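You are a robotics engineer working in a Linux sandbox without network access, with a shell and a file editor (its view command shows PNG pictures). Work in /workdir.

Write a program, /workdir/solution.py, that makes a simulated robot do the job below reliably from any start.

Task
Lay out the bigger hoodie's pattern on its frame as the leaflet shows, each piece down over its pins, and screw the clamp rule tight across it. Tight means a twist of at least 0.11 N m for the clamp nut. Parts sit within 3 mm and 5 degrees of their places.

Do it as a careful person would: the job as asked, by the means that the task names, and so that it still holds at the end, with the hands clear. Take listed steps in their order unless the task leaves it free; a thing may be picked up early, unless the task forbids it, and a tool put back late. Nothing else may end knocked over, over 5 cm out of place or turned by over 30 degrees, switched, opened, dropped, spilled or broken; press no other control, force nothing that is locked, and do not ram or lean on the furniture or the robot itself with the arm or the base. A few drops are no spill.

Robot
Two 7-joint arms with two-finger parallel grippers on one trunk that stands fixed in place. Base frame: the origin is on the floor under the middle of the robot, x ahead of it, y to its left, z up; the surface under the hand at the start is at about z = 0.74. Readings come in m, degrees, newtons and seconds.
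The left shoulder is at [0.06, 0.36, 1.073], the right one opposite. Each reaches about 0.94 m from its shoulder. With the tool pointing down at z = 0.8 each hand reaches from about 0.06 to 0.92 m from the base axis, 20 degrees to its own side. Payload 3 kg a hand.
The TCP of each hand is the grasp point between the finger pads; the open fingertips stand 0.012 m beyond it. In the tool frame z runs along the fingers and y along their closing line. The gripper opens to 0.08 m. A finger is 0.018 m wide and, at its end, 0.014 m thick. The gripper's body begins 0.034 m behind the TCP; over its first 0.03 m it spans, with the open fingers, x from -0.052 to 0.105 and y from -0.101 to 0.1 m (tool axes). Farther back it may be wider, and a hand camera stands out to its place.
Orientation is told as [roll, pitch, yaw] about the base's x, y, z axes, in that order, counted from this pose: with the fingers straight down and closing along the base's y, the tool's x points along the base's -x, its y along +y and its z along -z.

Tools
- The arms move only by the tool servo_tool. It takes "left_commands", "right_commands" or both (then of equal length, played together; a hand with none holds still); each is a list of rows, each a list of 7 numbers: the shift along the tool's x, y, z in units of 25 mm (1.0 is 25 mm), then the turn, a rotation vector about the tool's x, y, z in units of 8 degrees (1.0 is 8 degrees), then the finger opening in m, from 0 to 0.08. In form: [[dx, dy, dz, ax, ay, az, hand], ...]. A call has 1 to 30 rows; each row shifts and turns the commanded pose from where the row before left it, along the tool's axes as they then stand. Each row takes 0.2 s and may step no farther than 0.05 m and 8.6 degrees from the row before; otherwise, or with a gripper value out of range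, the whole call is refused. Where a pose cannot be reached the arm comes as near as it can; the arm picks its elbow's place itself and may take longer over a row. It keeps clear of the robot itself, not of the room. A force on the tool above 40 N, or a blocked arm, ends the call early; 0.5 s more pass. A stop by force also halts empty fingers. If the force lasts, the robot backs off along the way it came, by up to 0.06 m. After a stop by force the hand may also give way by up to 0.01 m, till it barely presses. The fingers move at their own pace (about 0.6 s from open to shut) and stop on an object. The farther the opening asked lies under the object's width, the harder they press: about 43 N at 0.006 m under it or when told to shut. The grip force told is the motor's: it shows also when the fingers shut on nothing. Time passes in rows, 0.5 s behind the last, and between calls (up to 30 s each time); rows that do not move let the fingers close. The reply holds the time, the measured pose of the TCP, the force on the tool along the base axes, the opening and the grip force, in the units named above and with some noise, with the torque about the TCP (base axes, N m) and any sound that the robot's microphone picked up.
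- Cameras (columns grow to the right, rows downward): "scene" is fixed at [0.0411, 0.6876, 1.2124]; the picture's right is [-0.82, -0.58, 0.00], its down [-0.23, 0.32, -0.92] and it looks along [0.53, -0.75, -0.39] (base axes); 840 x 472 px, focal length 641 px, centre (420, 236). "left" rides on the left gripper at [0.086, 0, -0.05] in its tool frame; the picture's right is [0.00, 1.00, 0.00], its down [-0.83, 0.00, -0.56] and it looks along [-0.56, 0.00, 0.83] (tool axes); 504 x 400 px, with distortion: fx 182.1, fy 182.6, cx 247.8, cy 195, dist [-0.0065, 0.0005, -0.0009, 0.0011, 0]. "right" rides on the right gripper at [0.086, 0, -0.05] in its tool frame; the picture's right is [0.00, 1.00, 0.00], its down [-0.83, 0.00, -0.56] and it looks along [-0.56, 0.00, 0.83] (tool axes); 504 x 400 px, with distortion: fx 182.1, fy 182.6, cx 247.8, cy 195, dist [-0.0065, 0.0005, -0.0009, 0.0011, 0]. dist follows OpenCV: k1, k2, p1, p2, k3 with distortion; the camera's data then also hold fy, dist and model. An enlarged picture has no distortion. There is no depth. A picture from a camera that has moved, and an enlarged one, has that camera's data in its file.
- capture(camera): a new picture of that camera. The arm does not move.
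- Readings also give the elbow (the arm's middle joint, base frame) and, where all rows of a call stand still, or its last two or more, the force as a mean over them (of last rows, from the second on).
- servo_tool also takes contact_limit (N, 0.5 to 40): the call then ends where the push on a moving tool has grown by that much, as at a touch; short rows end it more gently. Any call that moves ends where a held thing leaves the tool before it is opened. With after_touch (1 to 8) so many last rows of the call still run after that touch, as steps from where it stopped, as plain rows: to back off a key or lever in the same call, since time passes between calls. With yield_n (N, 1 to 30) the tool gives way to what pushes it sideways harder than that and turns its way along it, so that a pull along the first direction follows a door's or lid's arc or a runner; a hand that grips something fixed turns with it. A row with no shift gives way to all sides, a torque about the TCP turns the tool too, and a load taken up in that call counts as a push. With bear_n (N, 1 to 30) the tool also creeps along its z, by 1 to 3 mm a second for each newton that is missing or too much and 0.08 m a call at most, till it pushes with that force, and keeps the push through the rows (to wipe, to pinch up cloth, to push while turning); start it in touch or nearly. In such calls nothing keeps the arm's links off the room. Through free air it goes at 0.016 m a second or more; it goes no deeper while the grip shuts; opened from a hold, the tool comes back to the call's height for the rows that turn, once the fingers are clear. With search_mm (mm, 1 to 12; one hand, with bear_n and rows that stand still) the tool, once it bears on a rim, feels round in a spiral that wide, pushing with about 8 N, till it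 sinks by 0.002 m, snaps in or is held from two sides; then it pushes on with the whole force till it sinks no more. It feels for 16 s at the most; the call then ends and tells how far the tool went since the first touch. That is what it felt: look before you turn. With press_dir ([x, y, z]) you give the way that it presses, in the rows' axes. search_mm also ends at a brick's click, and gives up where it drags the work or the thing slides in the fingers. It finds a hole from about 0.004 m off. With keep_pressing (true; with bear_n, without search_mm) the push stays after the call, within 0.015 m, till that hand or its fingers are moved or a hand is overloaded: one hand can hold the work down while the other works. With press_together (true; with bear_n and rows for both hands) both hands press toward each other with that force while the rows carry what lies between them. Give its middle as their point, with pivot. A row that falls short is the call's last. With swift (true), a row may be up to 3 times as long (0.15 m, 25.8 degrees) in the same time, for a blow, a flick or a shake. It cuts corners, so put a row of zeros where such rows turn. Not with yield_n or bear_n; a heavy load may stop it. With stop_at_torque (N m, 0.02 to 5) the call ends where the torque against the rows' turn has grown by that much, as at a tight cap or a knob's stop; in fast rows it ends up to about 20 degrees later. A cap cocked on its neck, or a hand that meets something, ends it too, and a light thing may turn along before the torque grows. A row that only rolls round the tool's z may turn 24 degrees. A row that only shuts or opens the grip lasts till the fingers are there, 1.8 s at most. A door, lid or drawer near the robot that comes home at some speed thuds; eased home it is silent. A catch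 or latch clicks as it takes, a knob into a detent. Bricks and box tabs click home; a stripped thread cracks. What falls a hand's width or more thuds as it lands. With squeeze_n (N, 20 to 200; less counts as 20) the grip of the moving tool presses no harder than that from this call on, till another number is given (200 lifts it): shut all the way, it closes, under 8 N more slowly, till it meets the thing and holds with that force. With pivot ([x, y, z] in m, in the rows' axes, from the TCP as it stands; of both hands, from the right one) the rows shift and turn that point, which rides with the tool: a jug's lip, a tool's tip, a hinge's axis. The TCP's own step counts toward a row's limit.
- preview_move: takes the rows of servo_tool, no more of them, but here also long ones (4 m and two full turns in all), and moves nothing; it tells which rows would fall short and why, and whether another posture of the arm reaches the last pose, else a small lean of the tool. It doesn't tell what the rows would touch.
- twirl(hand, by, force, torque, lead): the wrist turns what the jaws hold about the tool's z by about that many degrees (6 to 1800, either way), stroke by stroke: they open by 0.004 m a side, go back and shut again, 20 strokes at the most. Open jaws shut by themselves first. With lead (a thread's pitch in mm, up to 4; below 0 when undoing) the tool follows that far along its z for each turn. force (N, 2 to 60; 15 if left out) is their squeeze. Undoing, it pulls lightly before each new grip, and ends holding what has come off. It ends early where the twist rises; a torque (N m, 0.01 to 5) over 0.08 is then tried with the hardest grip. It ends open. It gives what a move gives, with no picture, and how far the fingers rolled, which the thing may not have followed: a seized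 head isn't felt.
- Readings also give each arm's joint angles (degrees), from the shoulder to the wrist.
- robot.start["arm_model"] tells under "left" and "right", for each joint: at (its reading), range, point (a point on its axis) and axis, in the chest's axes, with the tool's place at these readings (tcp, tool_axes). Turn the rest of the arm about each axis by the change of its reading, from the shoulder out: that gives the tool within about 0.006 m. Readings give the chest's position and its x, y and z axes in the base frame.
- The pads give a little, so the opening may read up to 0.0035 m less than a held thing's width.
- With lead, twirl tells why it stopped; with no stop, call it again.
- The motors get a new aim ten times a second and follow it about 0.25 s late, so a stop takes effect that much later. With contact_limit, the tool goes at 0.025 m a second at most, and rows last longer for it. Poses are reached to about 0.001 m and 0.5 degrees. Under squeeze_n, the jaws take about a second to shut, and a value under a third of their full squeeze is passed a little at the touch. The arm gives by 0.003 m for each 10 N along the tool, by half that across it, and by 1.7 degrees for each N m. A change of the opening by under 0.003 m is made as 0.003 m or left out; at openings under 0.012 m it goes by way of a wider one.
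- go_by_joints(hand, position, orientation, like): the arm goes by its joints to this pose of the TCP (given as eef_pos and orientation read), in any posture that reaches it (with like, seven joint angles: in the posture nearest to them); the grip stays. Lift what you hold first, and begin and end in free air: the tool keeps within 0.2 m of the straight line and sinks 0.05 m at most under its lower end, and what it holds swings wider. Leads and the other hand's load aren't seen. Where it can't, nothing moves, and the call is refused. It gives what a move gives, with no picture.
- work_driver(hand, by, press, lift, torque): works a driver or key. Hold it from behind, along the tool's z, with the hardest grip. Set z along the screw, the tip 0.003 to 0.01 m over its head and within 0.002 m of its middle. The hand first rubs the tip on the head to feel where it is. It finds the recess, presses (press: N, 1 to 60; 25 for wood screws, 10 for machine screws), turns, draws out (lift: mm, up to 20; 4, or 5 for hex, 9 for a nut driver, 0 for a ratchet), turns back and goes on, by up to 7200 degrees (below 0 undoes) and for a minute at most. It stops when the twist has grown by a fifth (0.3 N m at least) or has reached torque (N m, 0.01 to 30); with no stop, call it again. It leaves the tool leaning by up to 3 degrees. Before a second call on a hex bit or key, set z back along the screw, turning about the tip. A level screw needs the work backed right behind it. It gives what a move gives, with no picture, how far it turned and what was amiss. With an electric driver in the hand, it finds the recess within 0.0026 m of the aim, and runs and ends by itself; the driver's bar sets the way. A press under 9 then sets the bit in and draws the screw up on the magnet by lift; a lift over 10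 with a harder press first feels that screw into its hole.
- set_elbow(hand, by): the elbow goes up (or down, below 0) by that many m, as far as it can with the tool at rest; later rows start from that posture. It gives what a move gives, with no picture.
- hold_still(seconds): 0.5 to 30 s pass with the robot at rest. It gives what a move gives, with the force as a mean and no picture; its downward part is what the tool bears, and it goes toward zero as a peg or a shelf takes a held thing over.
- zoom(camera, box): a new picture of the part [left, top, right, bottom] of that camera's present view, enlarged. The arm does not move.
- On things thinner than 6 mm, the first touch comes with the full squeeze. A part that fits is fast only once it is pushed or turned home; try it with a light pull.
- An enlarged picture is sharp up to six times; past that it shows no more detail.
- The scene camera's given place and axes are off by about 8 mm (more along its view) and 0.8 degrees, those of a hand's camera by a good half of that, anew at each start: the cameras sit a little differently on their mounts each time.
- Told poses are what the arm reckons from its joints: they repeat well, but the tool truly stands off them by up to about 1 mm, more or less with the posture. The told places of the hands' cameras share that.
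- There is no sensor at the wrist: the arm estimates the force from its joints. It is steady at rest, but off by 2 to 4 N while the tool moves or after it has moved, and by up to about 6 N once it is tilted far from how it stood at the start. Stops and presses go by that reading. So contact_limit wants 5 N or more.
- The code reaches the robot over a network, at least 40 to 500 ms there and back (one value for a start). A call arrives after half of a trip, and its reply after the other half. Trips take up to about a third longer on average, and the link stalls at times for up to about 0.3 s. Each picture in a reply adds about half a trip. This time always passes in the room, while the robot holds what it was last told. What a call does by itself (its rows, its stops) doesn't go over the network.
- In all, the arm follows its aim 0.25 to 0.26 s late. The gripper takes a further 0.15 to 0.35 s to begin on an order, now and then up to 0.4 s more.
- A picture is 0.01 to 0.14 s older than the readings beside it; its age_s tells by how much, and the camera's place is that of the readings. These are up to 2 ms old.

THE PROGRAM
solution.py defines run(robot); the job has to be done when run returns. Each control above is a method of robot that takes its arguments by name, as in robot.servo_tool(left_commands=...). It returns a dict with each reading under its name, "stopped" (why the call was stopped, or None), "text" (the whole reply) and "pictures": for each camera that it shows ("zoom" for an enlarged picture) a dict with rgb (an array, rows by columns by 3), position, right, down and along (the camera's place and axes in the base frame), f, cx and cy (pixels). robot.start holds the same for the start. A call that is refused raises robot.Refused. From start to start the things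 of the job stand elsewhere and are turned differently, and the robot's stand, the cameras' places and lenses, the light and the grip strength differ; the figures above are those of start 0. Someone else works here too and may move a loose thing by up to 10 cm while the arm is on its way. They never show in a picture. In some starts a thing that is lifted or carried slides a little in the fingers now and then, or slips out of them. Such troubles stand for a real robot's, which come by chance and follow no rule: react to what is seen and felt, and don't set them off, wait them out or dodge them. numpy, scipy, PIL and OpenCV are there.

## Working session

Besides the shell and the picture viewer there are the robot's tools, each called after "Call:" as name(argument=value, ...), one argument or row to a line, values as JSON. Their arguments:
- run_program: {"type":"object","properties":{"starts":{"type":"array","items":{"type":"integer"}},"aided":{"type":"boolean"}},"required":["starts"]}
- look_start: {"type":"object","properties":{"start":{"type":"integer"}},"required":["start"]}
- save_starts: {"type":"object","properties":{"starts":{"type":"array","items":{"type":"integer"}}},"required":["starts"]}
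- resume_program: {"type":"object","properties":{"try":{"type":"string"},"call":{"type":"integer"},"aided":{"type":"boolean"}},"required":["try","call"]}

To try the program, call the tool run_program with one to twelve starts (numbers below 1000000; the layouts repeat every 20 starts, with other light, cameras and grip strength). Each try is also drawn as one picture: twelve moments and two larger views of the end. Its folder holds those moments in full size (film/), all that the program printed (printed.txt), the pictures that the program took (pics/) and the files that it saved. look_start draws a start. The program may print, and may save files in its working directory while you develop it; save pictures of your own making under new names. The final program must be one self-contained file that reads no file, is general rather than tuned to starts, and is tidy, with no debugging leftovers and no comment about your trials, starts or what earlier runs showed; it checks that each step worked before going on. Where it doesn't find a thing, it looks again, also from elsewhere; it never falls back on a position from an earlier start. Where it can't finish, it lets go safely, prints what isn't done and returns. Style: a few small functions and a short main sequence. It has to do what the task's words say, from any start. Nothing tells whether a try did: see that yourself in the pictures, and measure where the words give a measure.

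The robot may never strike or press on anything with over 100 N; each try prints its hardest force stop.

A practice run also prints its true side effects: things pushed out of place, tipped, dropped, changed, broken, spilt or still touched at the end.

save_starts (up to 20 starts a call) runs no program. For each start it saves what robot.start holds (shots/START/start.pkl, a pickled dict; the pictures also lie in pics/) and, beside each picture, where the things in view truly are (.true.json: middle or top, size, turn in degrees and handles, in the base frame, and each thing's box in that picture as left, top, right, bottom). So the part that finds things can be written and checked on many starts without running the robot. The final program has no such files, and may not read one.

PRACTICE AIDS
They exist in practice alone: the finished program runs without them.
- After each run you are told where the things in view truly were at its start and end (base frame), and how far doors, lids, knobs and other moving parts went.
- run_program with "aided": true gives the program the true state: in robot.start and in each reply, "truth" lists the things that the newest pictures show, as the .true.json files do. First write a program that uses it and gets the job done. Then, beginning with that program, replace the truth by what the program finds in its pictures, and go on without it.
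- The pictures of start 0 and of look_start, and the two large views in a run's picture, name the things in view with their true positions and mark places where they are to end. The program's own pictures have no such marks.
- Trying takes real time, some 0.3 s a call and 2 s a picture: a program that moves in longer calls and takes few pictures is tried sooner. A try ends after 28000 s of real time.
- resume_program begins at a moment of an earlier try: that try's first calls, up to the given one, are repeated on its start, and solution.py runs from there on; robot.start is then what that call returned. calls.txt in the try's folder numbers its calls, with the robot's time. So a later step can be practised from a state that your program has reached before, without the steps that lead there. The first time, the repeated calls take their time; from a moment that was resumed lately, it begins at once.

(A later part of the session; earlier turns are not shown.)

View /workdir/tmp/m0.png

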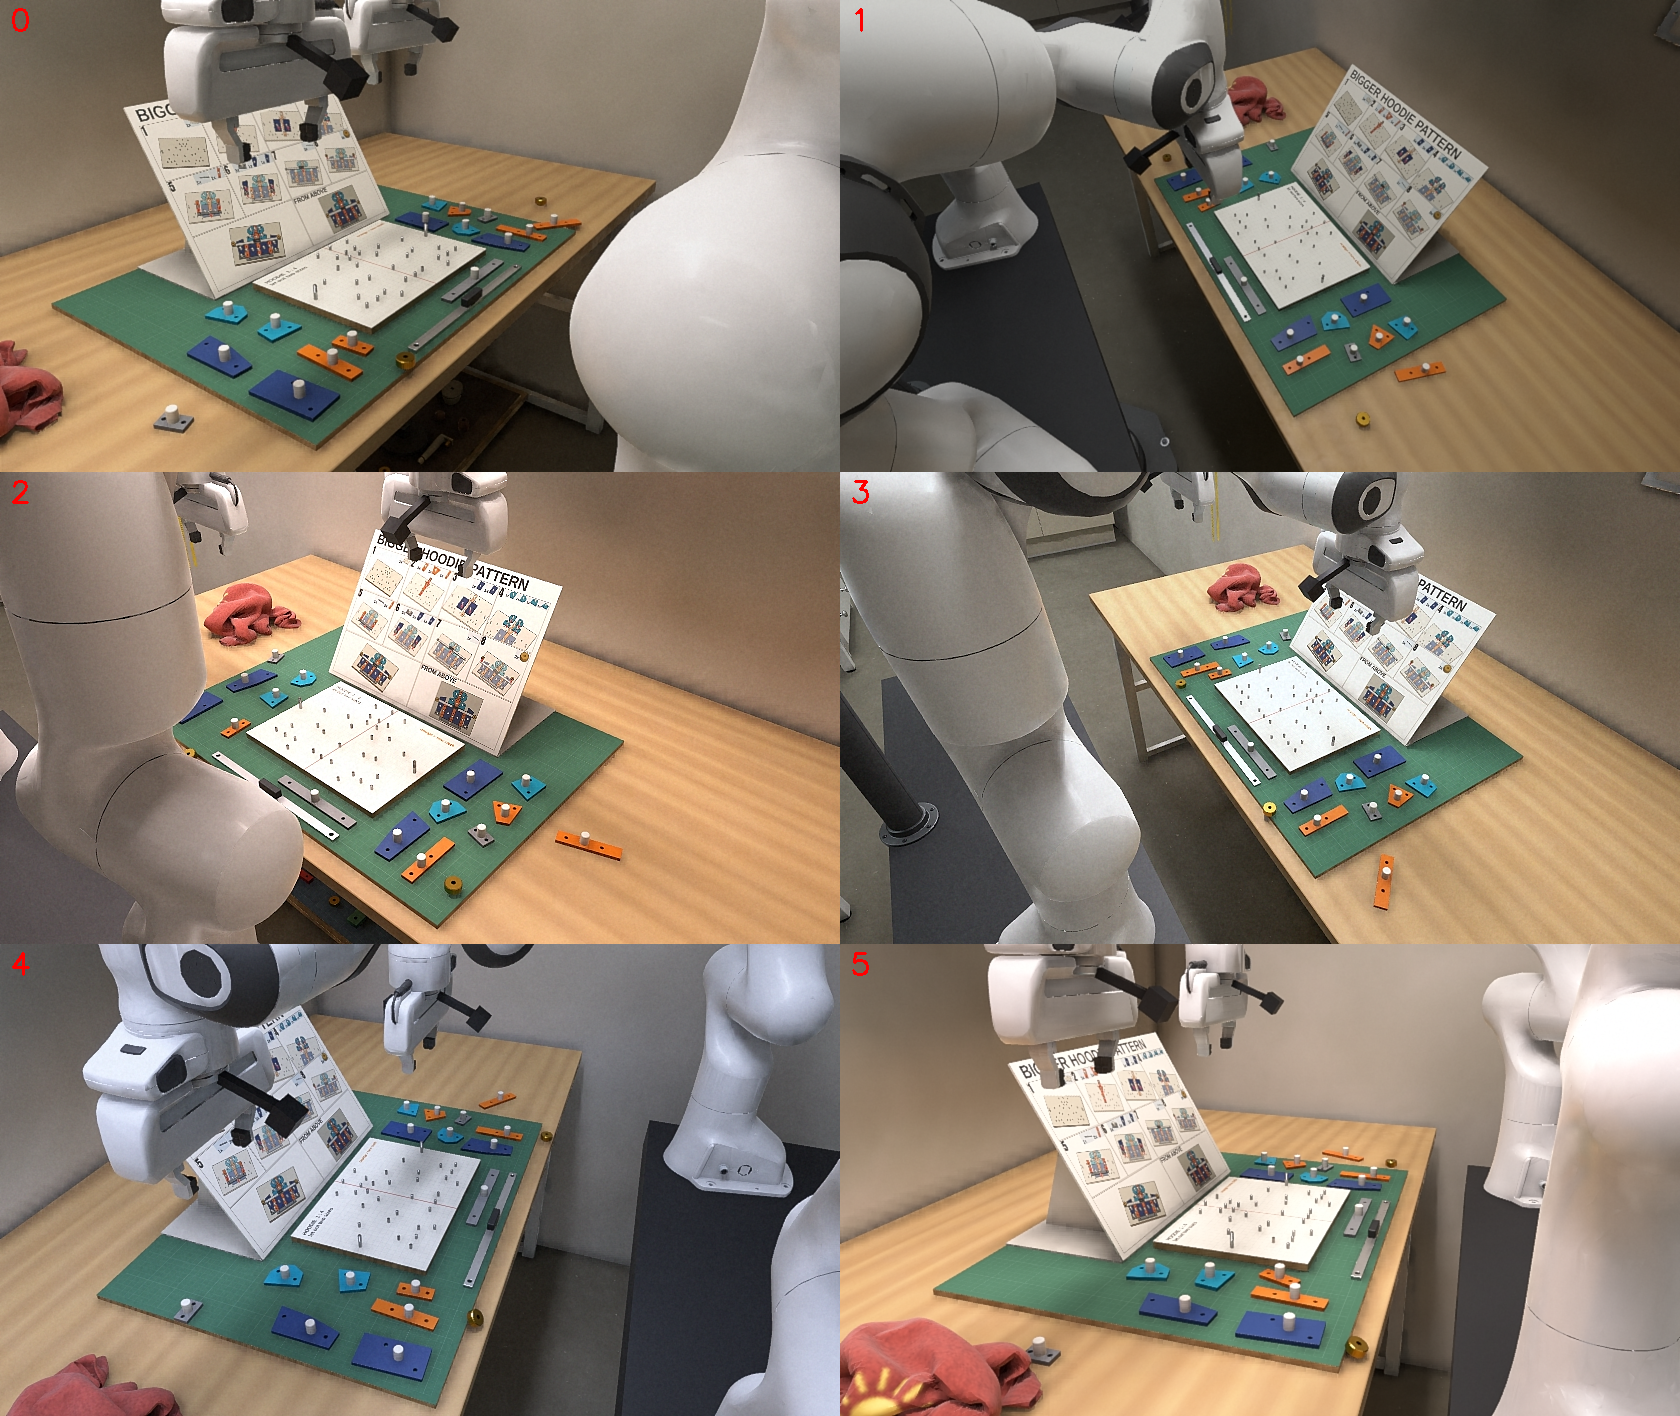

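View /workdir/tmp/m6.png

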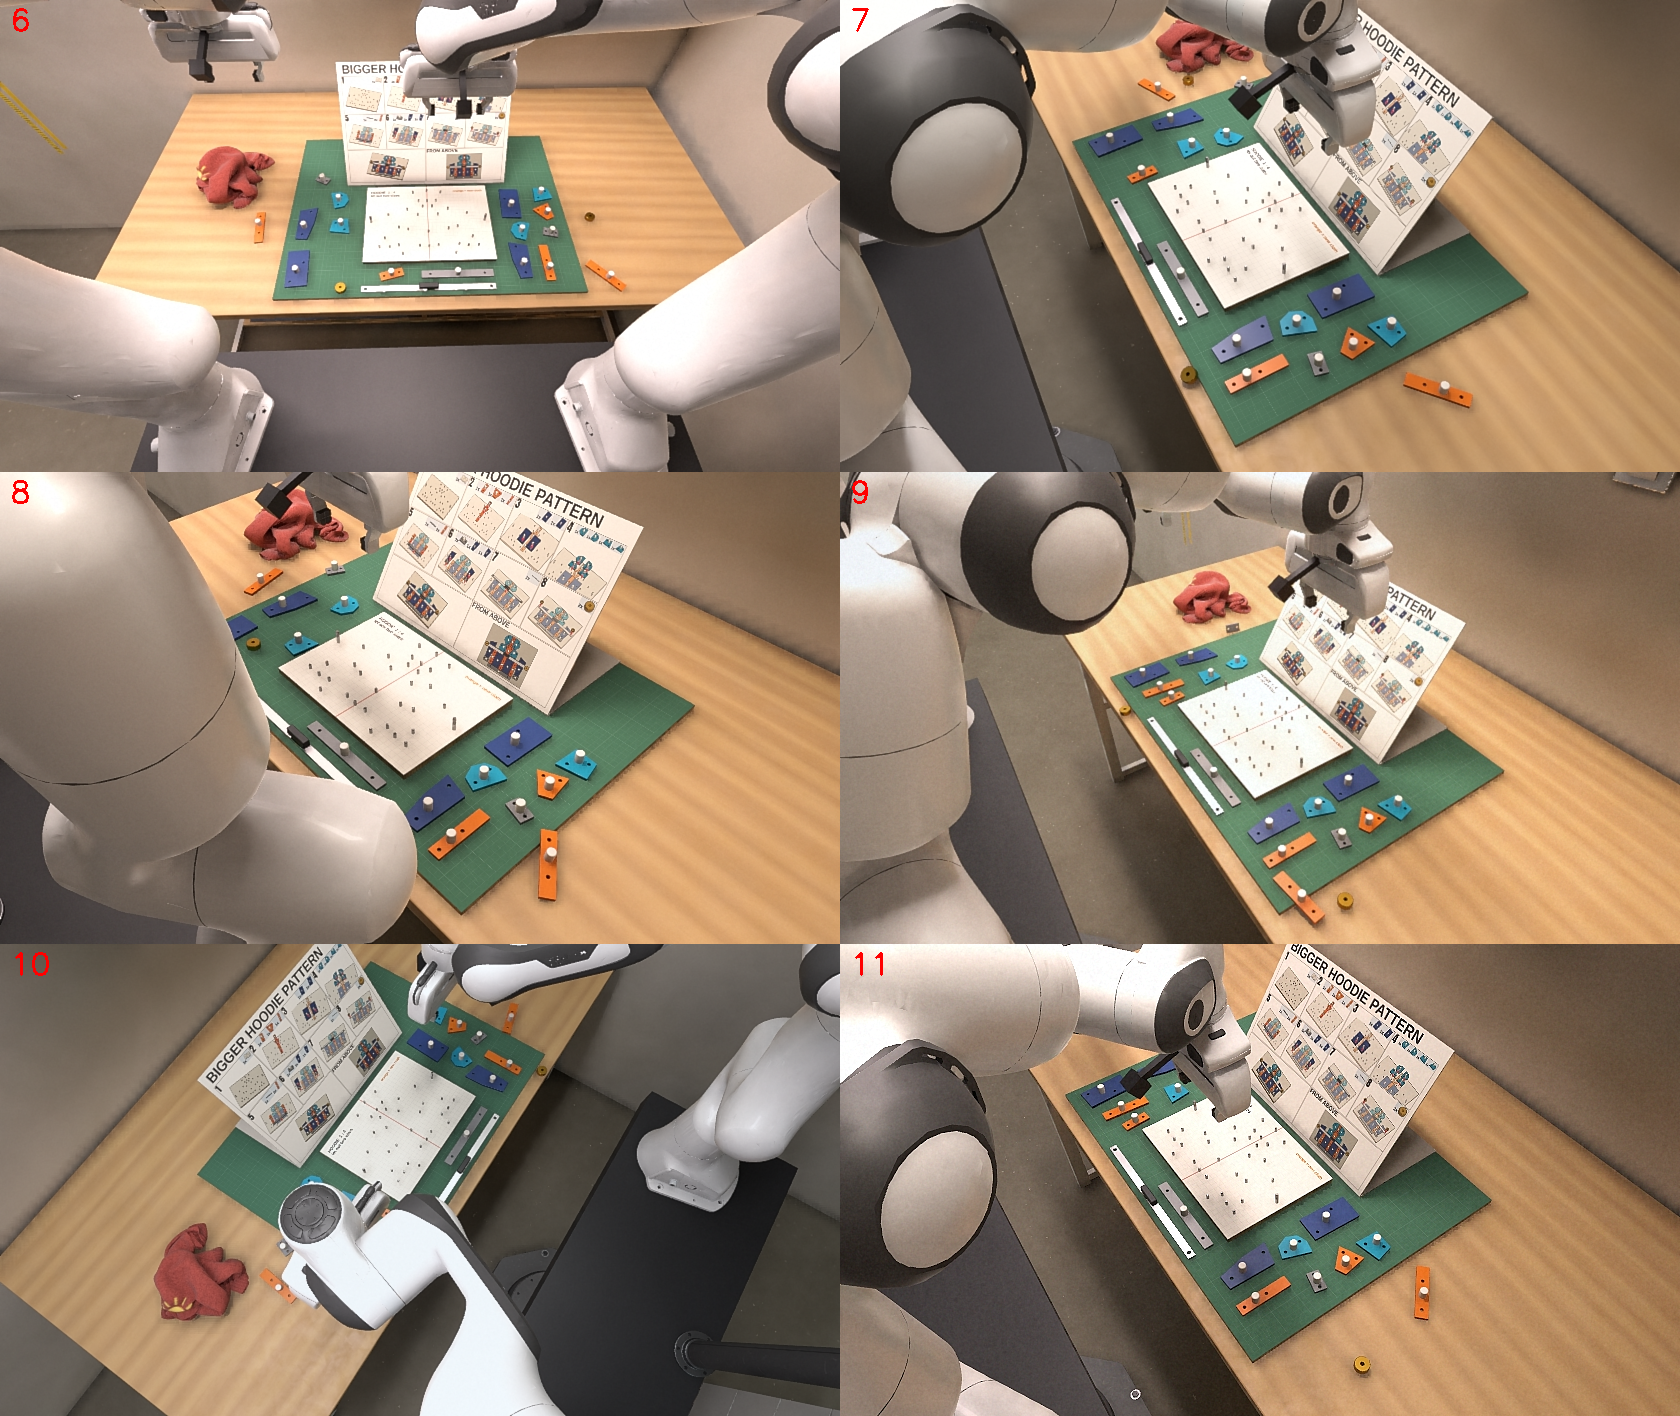

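View /workdir/tmp/m12.png

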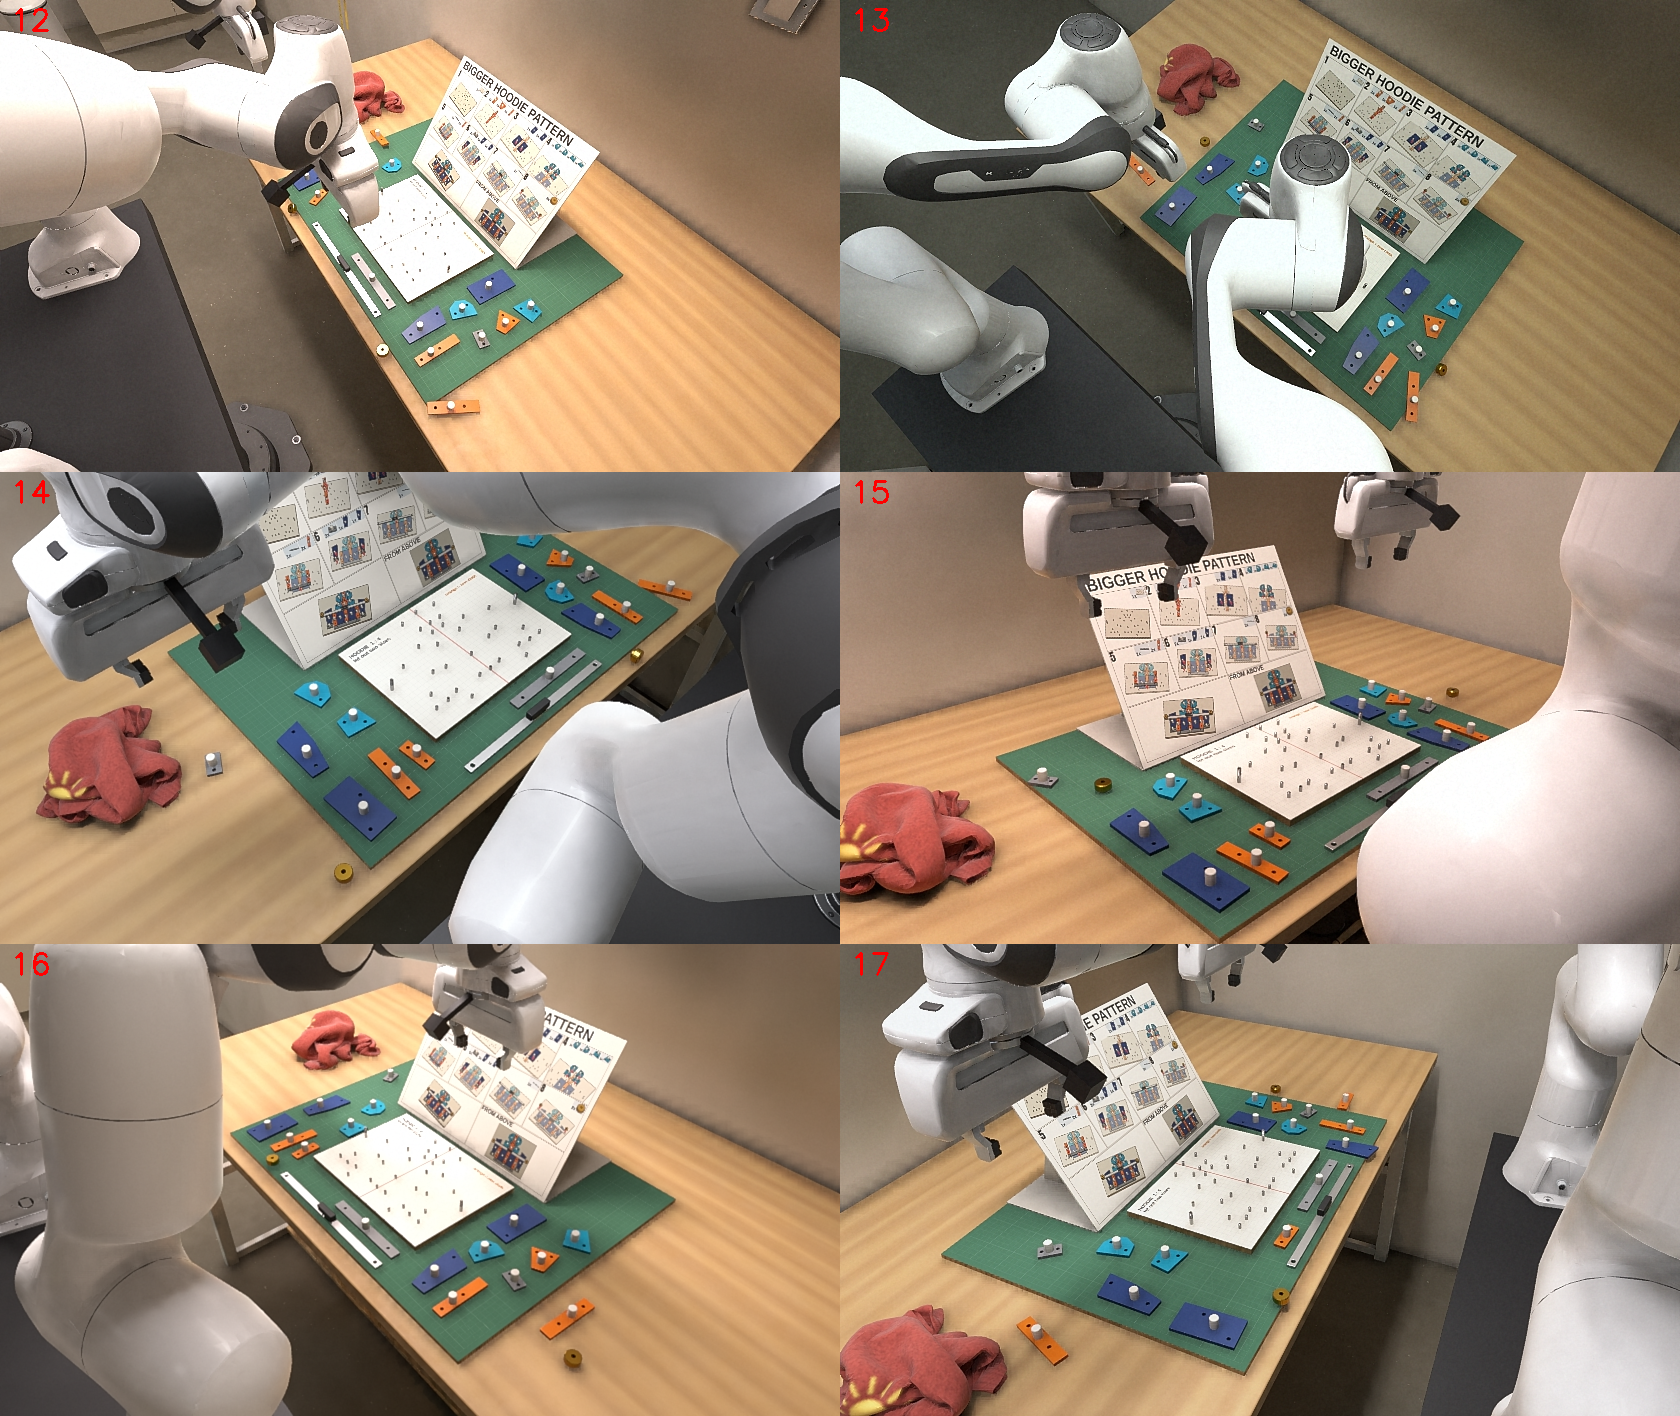

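```bash
cd /workdir; python3 -c "
import json,cv2,numpy as np,pickle
for s in range(20):
    T={}
    for c in ['scene','left','right']:
        d=json.load(open(f'shots/{s}/pics/000_{c}.true.json'))
        for t in d['things']: T[(t['name'],tuple(t['centre']))]=t
    for k,t in T.items():
        if t['tilt']!=0 or set(t)-{'name','centre','size','yaw','tilt','foot_top_z','box'}: print(s,t)
for s in range(20):
    st=pickle.load(open(f'shots/{s}/start.pkl','rb'))
    p=st['pictures']
    print(s, st['left_eef_pos'], st['right_eef_pos'], st['chest position'], p['scene']['position'], p['scene']['f'], p['left']['f'],p['left']['cx'],p['left']['cy'],p['left'].get('dist'), p['right']['f'], p['right'].get('dist'), p['left']['rgb'].shape)
print(p['left'].keys())
im=cv2.imread('shots/9/pics/000_scene.png')[120:200,340:460]; cv2.imwrite('tmp/a.png',cv2.resize(im,None,fx=6,fy=6,interpolation=cv2.INTER_CUBIC))
"
```

```text
8 {'name': 'side panel', 'centre': [0.402, -0.418, 0.757], 'size': [0.021, 0.094, 0.023], 'yaw': 129.0, 'tilt': 8, 'foot_top_z': [0.74, 0.773], 'box': [17, 92, 74, 142]}
9 {'name': 'cuff piece', 'centre': [0.776, 0.341, 0.749], 'size': [0.036, 0.022, 0.023], 'yaw': 168.0, 'tilt': 106, 'foot_top_z': [0.735, 0.763], 'box': [450, 166, 476, 185]}
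10 {'name': 'side panel', 'centre': [0.548, -0.484, 0.756], 'size': [0.021, 0.094, 0.023], 'yaw': -164.0, 'tilt': 6, 'foot_top_z': [0.74, 0.772], 'box': [81, 76, 134, 107]}
12 {'name': 'side panel', 'centre': [0.784, 0.364, 0.76], 'size': [0.021, 0.094, 0.023], 'yaw': 173.0, 'tilt': 10, 'foot_top_z': [0.74, 0.78], 'box': [387, 236, 419, 247]}
12 {'name': 'side panel', 'centre': [0.513, -0.367, 0.756], 'size': [0.021, 0.094, 0.023], 'yaw': -120.0, 'tilt': 9, 'foot_top_z': [0.74, 0.773], 'box': [80, 115, 101, 164]}
15 {'name': 'side panel', 'centre': [0.364, -0.257, 0.757], 'size': [0.021, 0.094, 0.023], 'yaw': 12.0, 'tilt': 19, 'foot_top_z': [0.74, 0.774], 'box': [142, -15, 203, 0]}
17 {'name': 'side panel', 'centre': [0.481, -0.483, 0.756], 'size': [0.021, 0.094, 0.023], 'yaw': -173.0, 'tilt': 6, 'foot_top_z': [0.74, 0.772], 'box': [26, 21, 87, 50]}
18 {'name': 'cuff piece', 'centre': [0.744, 0.376, 0.757], 'size': [0.036, 0.022, 0.023], 'yaw': 44.0, 'tilt': 15, 'foot_top_z': [0.74, 0.773], 'box': [420, 210, 435, 222]}
19 {'name': 'side panel', 'centre': [0.414, 0.191, 0.756], 'size': [0.021, 0.094, 0.023], 'yaw': -179.0, 'tilt': 39, 'foot_top_z': [0.74, 0.771]}
19 {'name': 'side panel', 'centre': [0.478, -0.394, 0.76], 'size': [0.021, 0.094, 0.023], 'yaw': 26.0, 'tilt': 11, 'foot_top_z': [0.74, 0.78], 'box': [62, -14, 103, 19]}
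0 [0.5029, 0.2569, 1.0469] [0.644, -0.1236, 1.0517] [-0.0, 0.0001, 1.0731] [0.0411 0.6876 1.2124] 641.1 182.1 247.8 195.0 [-0.0065  0.0005 -0.0009  0.0011  0.    ] 182.1 [-0.0065  0.0005 -0.0009  0.0011  0.    ] (400, 504, 3)
1 [0.5193, 0.3577, 1.0825] [0.4064, -0.0579, 1.0838] [0.0001, 0.0001, 1.073] [ 0.2127 -0.5884  1.5777] 481.3 182.1 247.8 195.0 [-0.0065  0.0005 -0.0009  0.0011  0.    ] 182.1 [-0.0065  0.0005 -0.0009  0.0011  0.    ] (400, 504, 3)
2 [0.5063, 0.2373, 1.0397] [0.6057, -0.2016, 1.0911] [-0.0001, -0.0002, 1.073] [-0.0908 -0.7682  1.4439] 648.4 182.1 247.8 195.0 [-0.0065  0.0005 -0.0009  0.0011  0.    ] 182.1 [-0.0065  0.0005 -0.0009  0.0011  0.    ] (400, 504, 3)
3 [0.5061, 0.2534, 1.0919] [0.5752, -0.2248, 1.0571] [-0.0002, -0.0001, 1.073] [ 0.076  -0.7376  1.4636] 489.1 182.1 247.8 195.0 [-0.0065  0.0005 -0.0009  0.0011  0.    ] 182.1 [-0.0065  0.0005 -0.0009  0.0011  0.    ] (400, 504, 3)
4 [0.6124, 0.3121, 1.0558] [0.5482, -0.1094, 1.0014] [0.0, 0.0001, 1.073] [0.2524 0.6964 1.3905] 586.2 182.1 247.8 195.0 [-0.0065  0.0005 -0.0009  0.0011  0.    ] 182.1 [-0.0065  0.0005 -0.0009  0.0011  0.    ] (400, 504, 3)
5 [0.5602, 0.3003, 1.0375] [0.5683, -0.096, 1.0173] [-0.0001, 0.0001, 1.0731] [0.1756 0.8693 1.1456] 648.4 182.1 247.8 195.0 [-0.0065  0.0005 -0.0009  0.0011  0.    ] 182.1 [-0.0065  0.0005 -0.0009  0.0011  0.    ] (400, 504, 3)
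6 [0.5722, 0.3299, 1.0967] [0.5184, -0.0904, 1.0537] [0.0, 0.0, 1.0729] [-0.0854 -0.0015  1.4956] 375.3 182.1 247.8 195.0 [-0.0065  0.0005 -0.0009  0.0011  0.    ] 182.1 [-0.0065  0.0005 -0.0009  0.0011  0.    ] (400, 504, 3)
7 [0.5216, 0.3701, 0.993] [0.6055, -0.124, 1.0486] [0.0001, 0.0001, 1.0729] [ 0.2392 -0.668   1.5808] 648.4 182.1 247.8 195.0 [-0.0065  0.0005 -0.0009  0.0011  0.    ] 182.1 [-0.0065  0.0005 -0.0009  0.0011  0.    ] (400, 504, 3)
8 [0.4973, 0.3024, 1.0187] [0.409, -0.0365, 1.0566] [-0.0, -0.0, 1.073] [-0.0141 -0.6504  1.4675] 648.4 182.1 247.8 195.0 [-0.0065  0.0005 -0.0009  0.0011  0.    ] 182.1 [-0.0065  0.0005 -0.0009  0.0011  0.    ] (400, 504, 3)
9 [0.597, 0.3145, 1.0965] [0.6769, -0.1541, 1.0632] [0.0001, 0.0001, 1.073] [ 0.194  -0.714   1.4809] 517.2 182.1 247.8 195.0 [-0.0065  0.0005 -0.0009  0.0011  0.    ] 182.1 [-0.0065  0.0005 -0.0009  0.0011  0.    ] (400, 504, 3)
10 [0.4926, 0.2226, 1.0069] [0.6062, -0.2517, 1.0493] [0.0, -0.0002, 1.0732] [0.3244 0.2406 1.782 ] 481.8 182.1 247.8 195.0 [-0.0065  0.0005 -0.0009  0.0011  0.    ] 182.1 [-0.0065  0.0005 -0.0009  0.0011  0.    ] (400, 504, 3)
11 [0.5124, 0.4519, 0.9939] [0.4811, -0.067, 1.0287] [0.0, 0.0002, 1.0728] [ 0.2062 -0.6291  1.6145] 598.4 182.1 247.8 195.0 [-0.0065  0.0005 -0.0009  0.0011  0.    ] 182.1 [-0.0065  0.0005 -0.0009  0.0011  0.    ] (400, 504, 3)
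12 [0.511, 0.4259, 1.0467] [0.4793, -0.0747, 1.0448] [0.0002, -0.0002, 1.0731] [ 0.305  -0.5638  1.5752] 452.6 182.1 247.8 195.0 [-0.0065  0.0005 -0.0009  0.0011  0.    ] 182.1 [-0.0065  0.0005 -0.0009  0.0011  0.    ] (400, 504, 3)
13 [0.4644, 0.2924, 1.038] [0.4843, -0.0307, 1.0677] [-0.0001, 0.0001, 1.073] [ 0.26   -0.1575  1.7671] 487.0 182.1 247.8 195.0 [-0.0065  0.0005 -0.0009  0.0011  0.    ] 182.1 [-0.0065  0.0005 -0.0009  0.0011  0.    ] (400, 504, 3)
14 [0.4234, 0.4784, 1.0949] [0.6757, -0.0105, 1.0355] [0.0001, 0.0001, 1.0731] [-0.0376  0.6057  1.5328] 648.4 182.1 247.8 195.0 [-0.0065  0.0005 -0.0009  0.0011  0.    ] 182.1 [-0.0065  0.0005 -0.0009  0.0011  0.    ] (400, 504, 3)
15 [0.5487, 0.278, 1.0661] [0.5493, -0.1661, 1.0543] [0.0, -0.0, 1.0731] [-0.0018  0.6533  1.2396] 648.4 182.1 247.8 195.0 [-0.0065  0.0005 -0.0009  0.0011  0.    ] 182.1 [-0.0065  0.0005 -0.0009  0.0011  0.    ] (400, 504, 3)
16 [0.5322, 0.2653, 1.0861] [0.6435, -0.1337, 1.0234] [0.0, 0.0001, 1.0731] [ 0.0475 -0.721   1.4631] 603.1 182.1 247.8 195.0 [-0.0065  0.0005 -0.0009  0.0011  0.    ] 182.1 [-0.0065  0.0005 -0.0009  0.0011  0.    ] (400, 504, 3)
17 [0.6035, 0.297, 1.0673] [0.622, -0.1767, 1.0728] [-0.0, 0.0, 1.0731] [0.1711 0.6574 1.3675] 590.4 182.1 247.8 195.0 [-0.0065  0.0005 -0.0009  0.0011  0.    ] 182.1 [-0.0065  0.0005 -0.0009  0.0011  0.    ] (400, 504, 3)
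18 [0.5209, 0.4163, 1.034] [0.5108, -0.1133, 1.0683] [0.0001, -0.0001, 1.0729] [0.0734 0.8165 1.1117] 648.4 182.1 247.8 195.0 [-0.0065  0.0005 -0.0009  0.0011  0.    ] 182.1 [-0.0065  0.0005 -0.0009  0.0011  0.    ] (400, 504, 3)
19 [0.4796, 0.3038, 1.0609] [0.6688, -0.148, 1.0952] [0.0, 0.0001, 1.0732] [ 0.0656 -0.7176  1.4432] 635.8 182.1 247.8 195.0 [-0.0065  0.0005 -0.0009  0.0011  0.    ] 182.1 [-0.0065  0.0005 -0.0009  0.0011  0.    ] (400, 504, 3)
dict_keys(['position', 'right', 'down', 'along', 'f', 'cx', 'cy', 'fy', 'dist', 'model', 'age_s', 'rgb'])
```

View /workdir/tmp/m18.png

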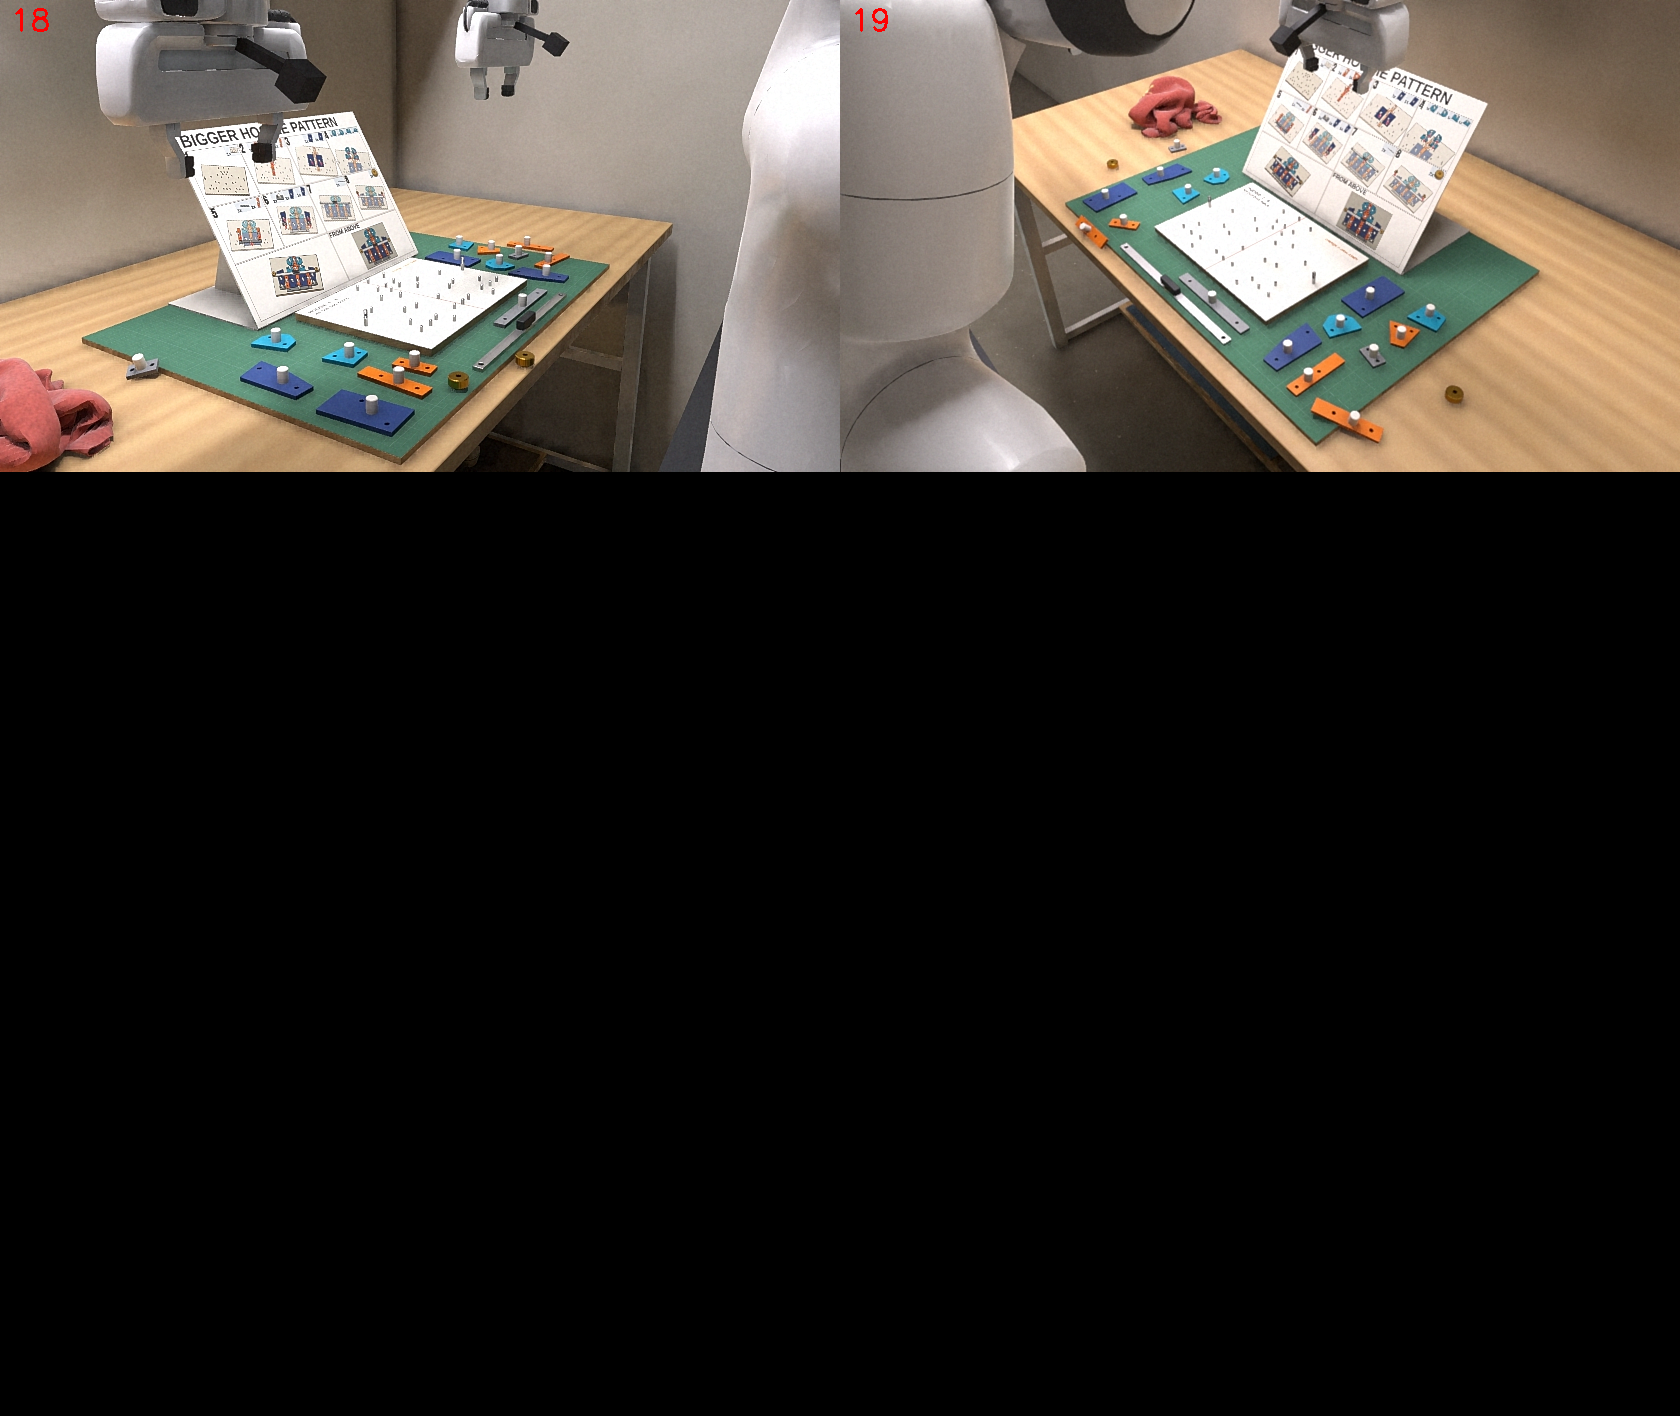

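```bash
cd /workdir; mkdir -p dev; cat > dev/base.py <<'EOF'
import numpy as np, cv2, pickle
from scipy.spatial.transform import Rotation as Rot
DOWN = np.diag([-1.0, 1.0, -1.0])
def rot(roll=0, pitch=0, yaw=0):
    return Rot.from_euler('xyz', [roll, pitch, yaw], degrees=True).as_matrix() @ DOWN
class Arm:
    def __init__(s, robot, side):
        s.robot, s.side = robot, side
        s.read(robot.start); s.grip = 0.08
    def read(s, r):
        s.r = r
        s.p = np.array(r[s.side + '_eef_pos'], float); s.R = rot(*r[s.side + '_orientation'])
        return r
    def rows(s, p, R, step=0.04, turn=8.0):
        rv = Rot.from_matrix(s.R.T @ R).as_rotvec()
        n = max(1, int(np.ceil(max(np.linalg.norm(p - s.p) / step, np.degrees(np.linalg.norm(rv)) / turn))))
        out = []
        for i in range(n):
            Ri = s.R @ Rot.from_rotvec(rv * i / n).as_matrix()
            out.append([*(Ri.T @ (p - s.p) / n / 0.025), *(np.degrees(rv) / n / 8), s.grip])
        return [[float(v) for v in r] for r in out]
    def go(s, p, R=None, step=0.04, **kw):
        rows = s.rows(np.array(p, float), s.R if R is None else R, step)
        for i in range(0, len(rows), 30):
            r = s.read(s.robot.servo_tool(**{s.side + '_commands': rows[i:i + 30]}, **kw))
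        return r
EOF
cat dev/base.py > solution.py; cat >> solution.py <<'EOF'
def run(robot):
    L, R = Arm(robot, 'left'), Arm(robot, 'right')
    out = {}
    def keep(name, r):
        out[name] = {k: v for k, v in r.items()}
    r = L.go([0.45, 0.35, 1.05], rot())
    print(r['text']); print(r['pictures'].keys())
    r = R.go([0.66, -0.04, 0.93], rot(0, -15, 0))
    print(r['text']); print(r['pictures'].keys())
    keep('leaf', robot.capture(camera='right'))
    for i, box in enumerate([[130, 120, 260, 225], [250, 120, 380, 225], [100, 200, 260, 330], [250, 200, 410, 330]]):
        r = robot.zoom(camera='right', box=box); keep('leaf%d' % i, r)
    print(r['text']); print({k: (v if k != 'rgb' else v.shape) for k, v in r['pictures']['zoom'].items()})
    r = R.go([0.62, -0.04, 0.88], rot(0, 15, 0))
    keep('frame', robot.capture(camera='right'))
    keep('frame1', robot.zoom(camera='right', box=[100, 20, 400, 260]))
    pickle.dump(out, open('out.pkl', 'wb'))
EOF
```

```text
(no output)
```

Call:
run_program(
  starts=[0],
  aided=true,
)

```text
start 0: the program ran to its end; ended at 5 s after 10 calls; force stops 0; side effects: none; picture: runs/003_start0/film.png
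truly, at the start (base frame, m): front piece middle [0.5, 0.265, 0.76], turned -86.0 degrees; front piece middle [0.68, -0.255, 0.76], turned -93.0 degrees; yoke piece middle [0.71, -0.34, 0.76], turned -78.0 degrees; yoke piece middle [0.62, 0.175, 0.76], turned -98.0 degrees; side panel middle [0.51, 0.195, 0.76], turned -93.0 degrees; side panel middle [0.464, -0.39, 0.76], turned 142.0 degrees; sleeve piece middle [0.51, -0.255, 0.76], turned -87.0 degrees; sleeve piece middle [0.63, 0.265, 0.76], turned -94.0 degrees; cuff piece middle [0.581, 0.367, 0.751], turned -159.0 degrees; cuff piece middle [0.585, -0.34, 0.76], turned -104.0 degrees; hood half middle [0.705, 0.185, 0.76], turned -75.0 degrees; hood half middle [0.595, -0.265, 0.76], turned -110.0 degrees; centre strip middle [0.5, -0.312, 0.76], turned -90.0 degrees; neck insert middle [0.647, -0.34, 0.76], turned -65.0 degrees; hood gusset middle [0.51, 0.15, 0.76], turned -85.0 degrees; hem band middle [0.476, -0.102, 0.76], turned -90.0 degrees
truly, at the end (base frame, m): front piece middle [0.5, 0.265, 0.76], turned -86.0 degrees; front piece middle [0.68, -0.255, 0.76], turned -93.0 degrees; yoke piece middle [0.71, -0.34, 0.76], turned -78.0 degrees; yoke piece middle [0.62, 0.175, 0.76], turned -98.0 degrees; side panel middle [0.51, 0.195, 0.76], turned -93.0 degrees; side panel middle [0.464, -0.39, 0.76], turned 142.0 degrees; sleeve piece middle [0.51, -0.255, 0.76], turned -87.0 degrees; sleeve piece middle [0.63, 0.265, 0.76], turned -94.0 degrees; cuff piece middle [0.581, 0.367, 0.751], turned -159.0 degrees; cuff piece middle [0.585, -0.34, 0.76], turned -104.0 degrees; hood half middle [0.705, 0.185, 0.76], turned -75.0 degrees; hood half middle [0.595, -0.265, 0.76], turned -110.0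 degrees; centre strip middle [0.5, -0.312, 0.76], turned -90.0 degrees; neck insert middle [0.647, -0.34, 0.76], turned -65.0 degrees; hood gusset middle [0.51, 0.15, 0.76], turned -85.0 degrees; hem band middle [0.476, -0.102, 0.76], turned -90.0 degrees
time_s: 1.2
left_eef_pos: [0.4495, 0.3497, 1.0492]
left_orientation: [-0.1, 0.1, -0.1]
left_ft_force: [-1.5, -0.9, 1.1]
left_ft_torque: [0.22, -0.34, 0.01]
left_gripper_width: 0.08
left_grip_force: 0.0
left_joint angles: [2.8, -26.3, -1.3, 148.8, -0.5, 57.6, 1.8]
left_elbow: [-0.0061, 0.3649, 1.393]
right_eef_pos: [0.644, -0.1236, 1.0515]
right_orientation: [-0.1, 0.0, 0.0]
right_ft_force: [0.1, -1.3, -0.8]
right_ft_torque: [0.29, -0.03, 0.09]
right_gripper_width: 0.08
right_grip_force: 0.1
right_joint angles: [17.5, 15.1, 5.0, 101.5, -1.5, 63.5, 23.1]
right_elbow: [0.2119, -0.304, 1.3569]
left joints allow a turn about the tool's z of: [260.0, -170.0]
chest position: [0.0001, -0.0, 1.0731]
chest axes: [[1.0, 0.0, -0.0001], [0.0, 1.0, 0.0001], [0.0001, -0.0001, 1.0]]
dict_keys([])
time_s: 2.6
left_eef_pos: [0.4493, 0.3497, 1.0497]
left_orientation: [0.1, 0.2, -0.1]
left_ft_force: [-1.0, -0.3, 0.7]
left_ft_torque: [0.06, -0.19, -0.03]
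left_gripper_width: 0.08
left_grip_force: 0.1
left_joint angles: [2.7, -26.3, -1.2, 148.7, -0.7, 57.8, 2.0]
left_elbow: [-0.0061, 0.3649, 1.393]
right_eef_pos: [0.6598, -0.0402, 0.9302]
right_orientation: [0.0, -15.1, -0.2]
right_ft_force: [-0.4, 0.5, -1.1]
right_ft_torque: [0.01, -0.14, 0.17]
right_gripper_width: 0.08
right_grip_force: 0.0
right_joint angles: [26.7, 26.4, 2.3, 107.5, -14.9, 33.7, 40.4]
right_elbow: [0.25, -0.2609, 1.3191]
right joints allow a turn about the tool's z of: [120.0, -270.0]
chest position: [-0.0002, -0.0, 1.0731]
chest axes: [[1.0, 0.0, 0.0002], [0.0, 1.0, 0.0001], [-0.0002, -0.0001, 1.0]]
dict_keys([])
3.02 times; it has an f, cx and cy of its own
{'position': array([ 0.5632, -0.0396,  0.9562]), 'right': array([0.0021, 1.    , 0.0011]), 'down': array([ 0.652 , -0.0023,  0.7582]), 'along': array([ 0.7582, -0.0008, -0.652 ]), 'f': 550.7, 'cx': 2.1, 'cy': -15.3, 'age_s': 0.016, 'rgb': (396, 504, 3)}
```

```bash
cd /workdir; ls -R runs/003_start0 | head -50; cat runs/003_start0/calls.txt; python3 -c "
import pickle,cv2,numpy as np
o=pickle.load(open('runs/003_start0/out.pkl','rb'))
ims=[]
for k,v in o.items():
    for c,p in v['pictures'].items():
        im=p['rgb'][::-1,::-1,::-1]; print(k,c,im.shape)
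        t=np.zeros((504,504,3),np.uint8); t[:im.shape[0],:im.shape[1]]=im; ims.append(t[:410])
ims.append(ims[0]*0);ims.append(ims[0]*0)
cv2.imwrite('tmp/a.png',np.vstack([np.hstack(ims[i:i+3]) for i in (0,3,6)]))
print(v.keys()); print(v['truth'])
"
```

```text
runs/003_start0:
calls.txt
film
film.png
out.pkl
pics
printed.txt
solution.py

runs/003_start0/film:
00_0s.png
01_0s.png
02_0s.png
03_0s.png
04_0s.png
05_0s.png
06_5s.png
07_5s.png
08_5s.png
09_5s.png
10_5s.png
11_5s.png

runs/003_start0/pics:
000_left.json
000_left.png
000_right.json
000_right.png
000_scene.json
000_scene.png
003_right.json
003_right.png
004_zoom.json
004_zoom.png
005_zoom.json
005_zoom.png
006_zoom.json
006_zoom.png
007_zoom.json
007_zoom.png
009_right.json
009_right.png
010_zoom.json
010_zoom.png
1 1.2 s servo_tool
2 2.6 s servo_tool
3 2.6 s capture
4 2.7 s zoom
5 2.9 s zoom
6 3.0 s zoom
7 3.1 s zoom
8 4.6 s servo_tool
9 4.7 s capture
10 4.8 s zoom
leaf right (400, 504, 3)
leaf0 zoom (396, 504, 3)
leaf1 zoom (396, 504, 3)
leaf2 zoom (396, 504, 3)
leaf3 zoom (396, 504, 3)
frame right (400, 504, 3)
frame1 zoom (396, 504, 3)
dict_keys(['stopped', 'text', '1.64 times; it has an f, cx and cy of its own', 'truth', 'pictures'])
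[{'name': 'front piece', 'centre': [0.5, 0.265, 0.76], 'size': [0.049, 0.094, 0.023], 'yaw': -86.0, 'tilt': 0, 'foot_top_z': [0.749, 0.772]}, {'name': 'front piece', 'centre': [0.68, -0.255, 0.76], 'size': [0.049, 0.094, 0.023], 'yaw': -93.0, 'tilt': 0, 'foot_top_z': [0.749, 0.772]}, {'name': 'yoke piece', 'centre': [0.71, -0.34, 0.76], 'size': [0.049, 0.043, 0.023], 'yaw': -78.0, 'tilt': 0, 'foot_top_z': [0.749, 0.772]}, {'name': 'yoke piece', 'centre': [0.62, 0.175, 0.76], 'size': [0.049, 0.043, 0.023], 'yaw': -98.0, 'tilt': 0, 'foot_top_z': [0.749, 0.772]}, {'name': 'side panel', 'centre': [0.51, 0.195, 0.76], 'size': [0.021, 0.094, 0.023], 'yaw': -93.0, 'tilt': 0, 'foot_top_z': [0.749, 0.772]}, {'name': 'side panel', 'centre': [0.464, -0.39, 0.76], 'size': [0.021, 0.094, 0.023], 'yaw': 142.0, 'tilt': 0, 'foot_top_z': [0.749, 0.772]}, {'name': 'sleeve piece', 'centre': [0.51, -0.255, 0.76], 'size': [0.043, 0.098, 0.023], 'yaw': -87.0, 'tilt': 0, 'foot_top_z': [0.749, 0.772]}, {'name': 'sleeve piece', 'centre': [0.63, 0.265, 0.76], 'size': [0.043, 0.098, 0.023], 'yaw': -94.0, 'tilt': 0, 'foot_top_z': [0.749, 0.772]}, {'name': 'cuff piece', 'centre': [0.581, 0.367, 0.751], 'size': [0.036, 0.022, 0.023], 'yaw': -159.0, 'tilt': 0, 'foot_top_z': [0.74, 0.763]}, {'name': 'cuff piece', 'centre': [0.585, -0.34, 0.76], 'size': [0.036, 0.022, 0.023], 'yaw': -104.0, 'tilt': 0, 'foot_top_z': [0.749, 0.772]}, {'name': 'hood half', 'centre': [0.705, 0.185, 0.76], 'size': [0.04, 0.053, 0.023], 'yaw': -75.0, 'tilt': 0, 'foot_top_z': [0.749, 0.772]}, {'name': 'hood half', 'centre': [0.595, -0.265, 0.76], 'size': [0.04, 0.053, 0.023], 'yaw': -110.0, 'tilt': 0, 'foot_top_z': [0.749, 0.772]}, {'name': 'centre strip', 'centre': [0.5, -0.312, 0.76], 'size': [0.02, 0.094, 0.023], 'yaw': -90.0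, 'tilt': 0, 'foot_top_z': [0.749, 0.772]}, {'name': 'neck insert', 'centre': [0.647, -0.34, 0.76], 'size': [0.046, 0.043, 0.023], 'yaw': -65.0, 'tilt': 0, 'foot_top_z': [0.749, 0.772]}, {'name': 'hood gusset', 'centre': [0.51, 0.15, 0.76], 'size': [0.02, 0.053, 0.023], 'yaw': -85.0, 'tilt': 0, 'foot_top_z': [0.749, 0.772]}, {'name': 'hem band', 'centre': [0.476, -0.102, 0.76], 'size': [0.164, 0.018, 0.023], 'yaw': -90.0, 'tilt': 0, 'foot_top_z': [0.749, 0.772]}]
```

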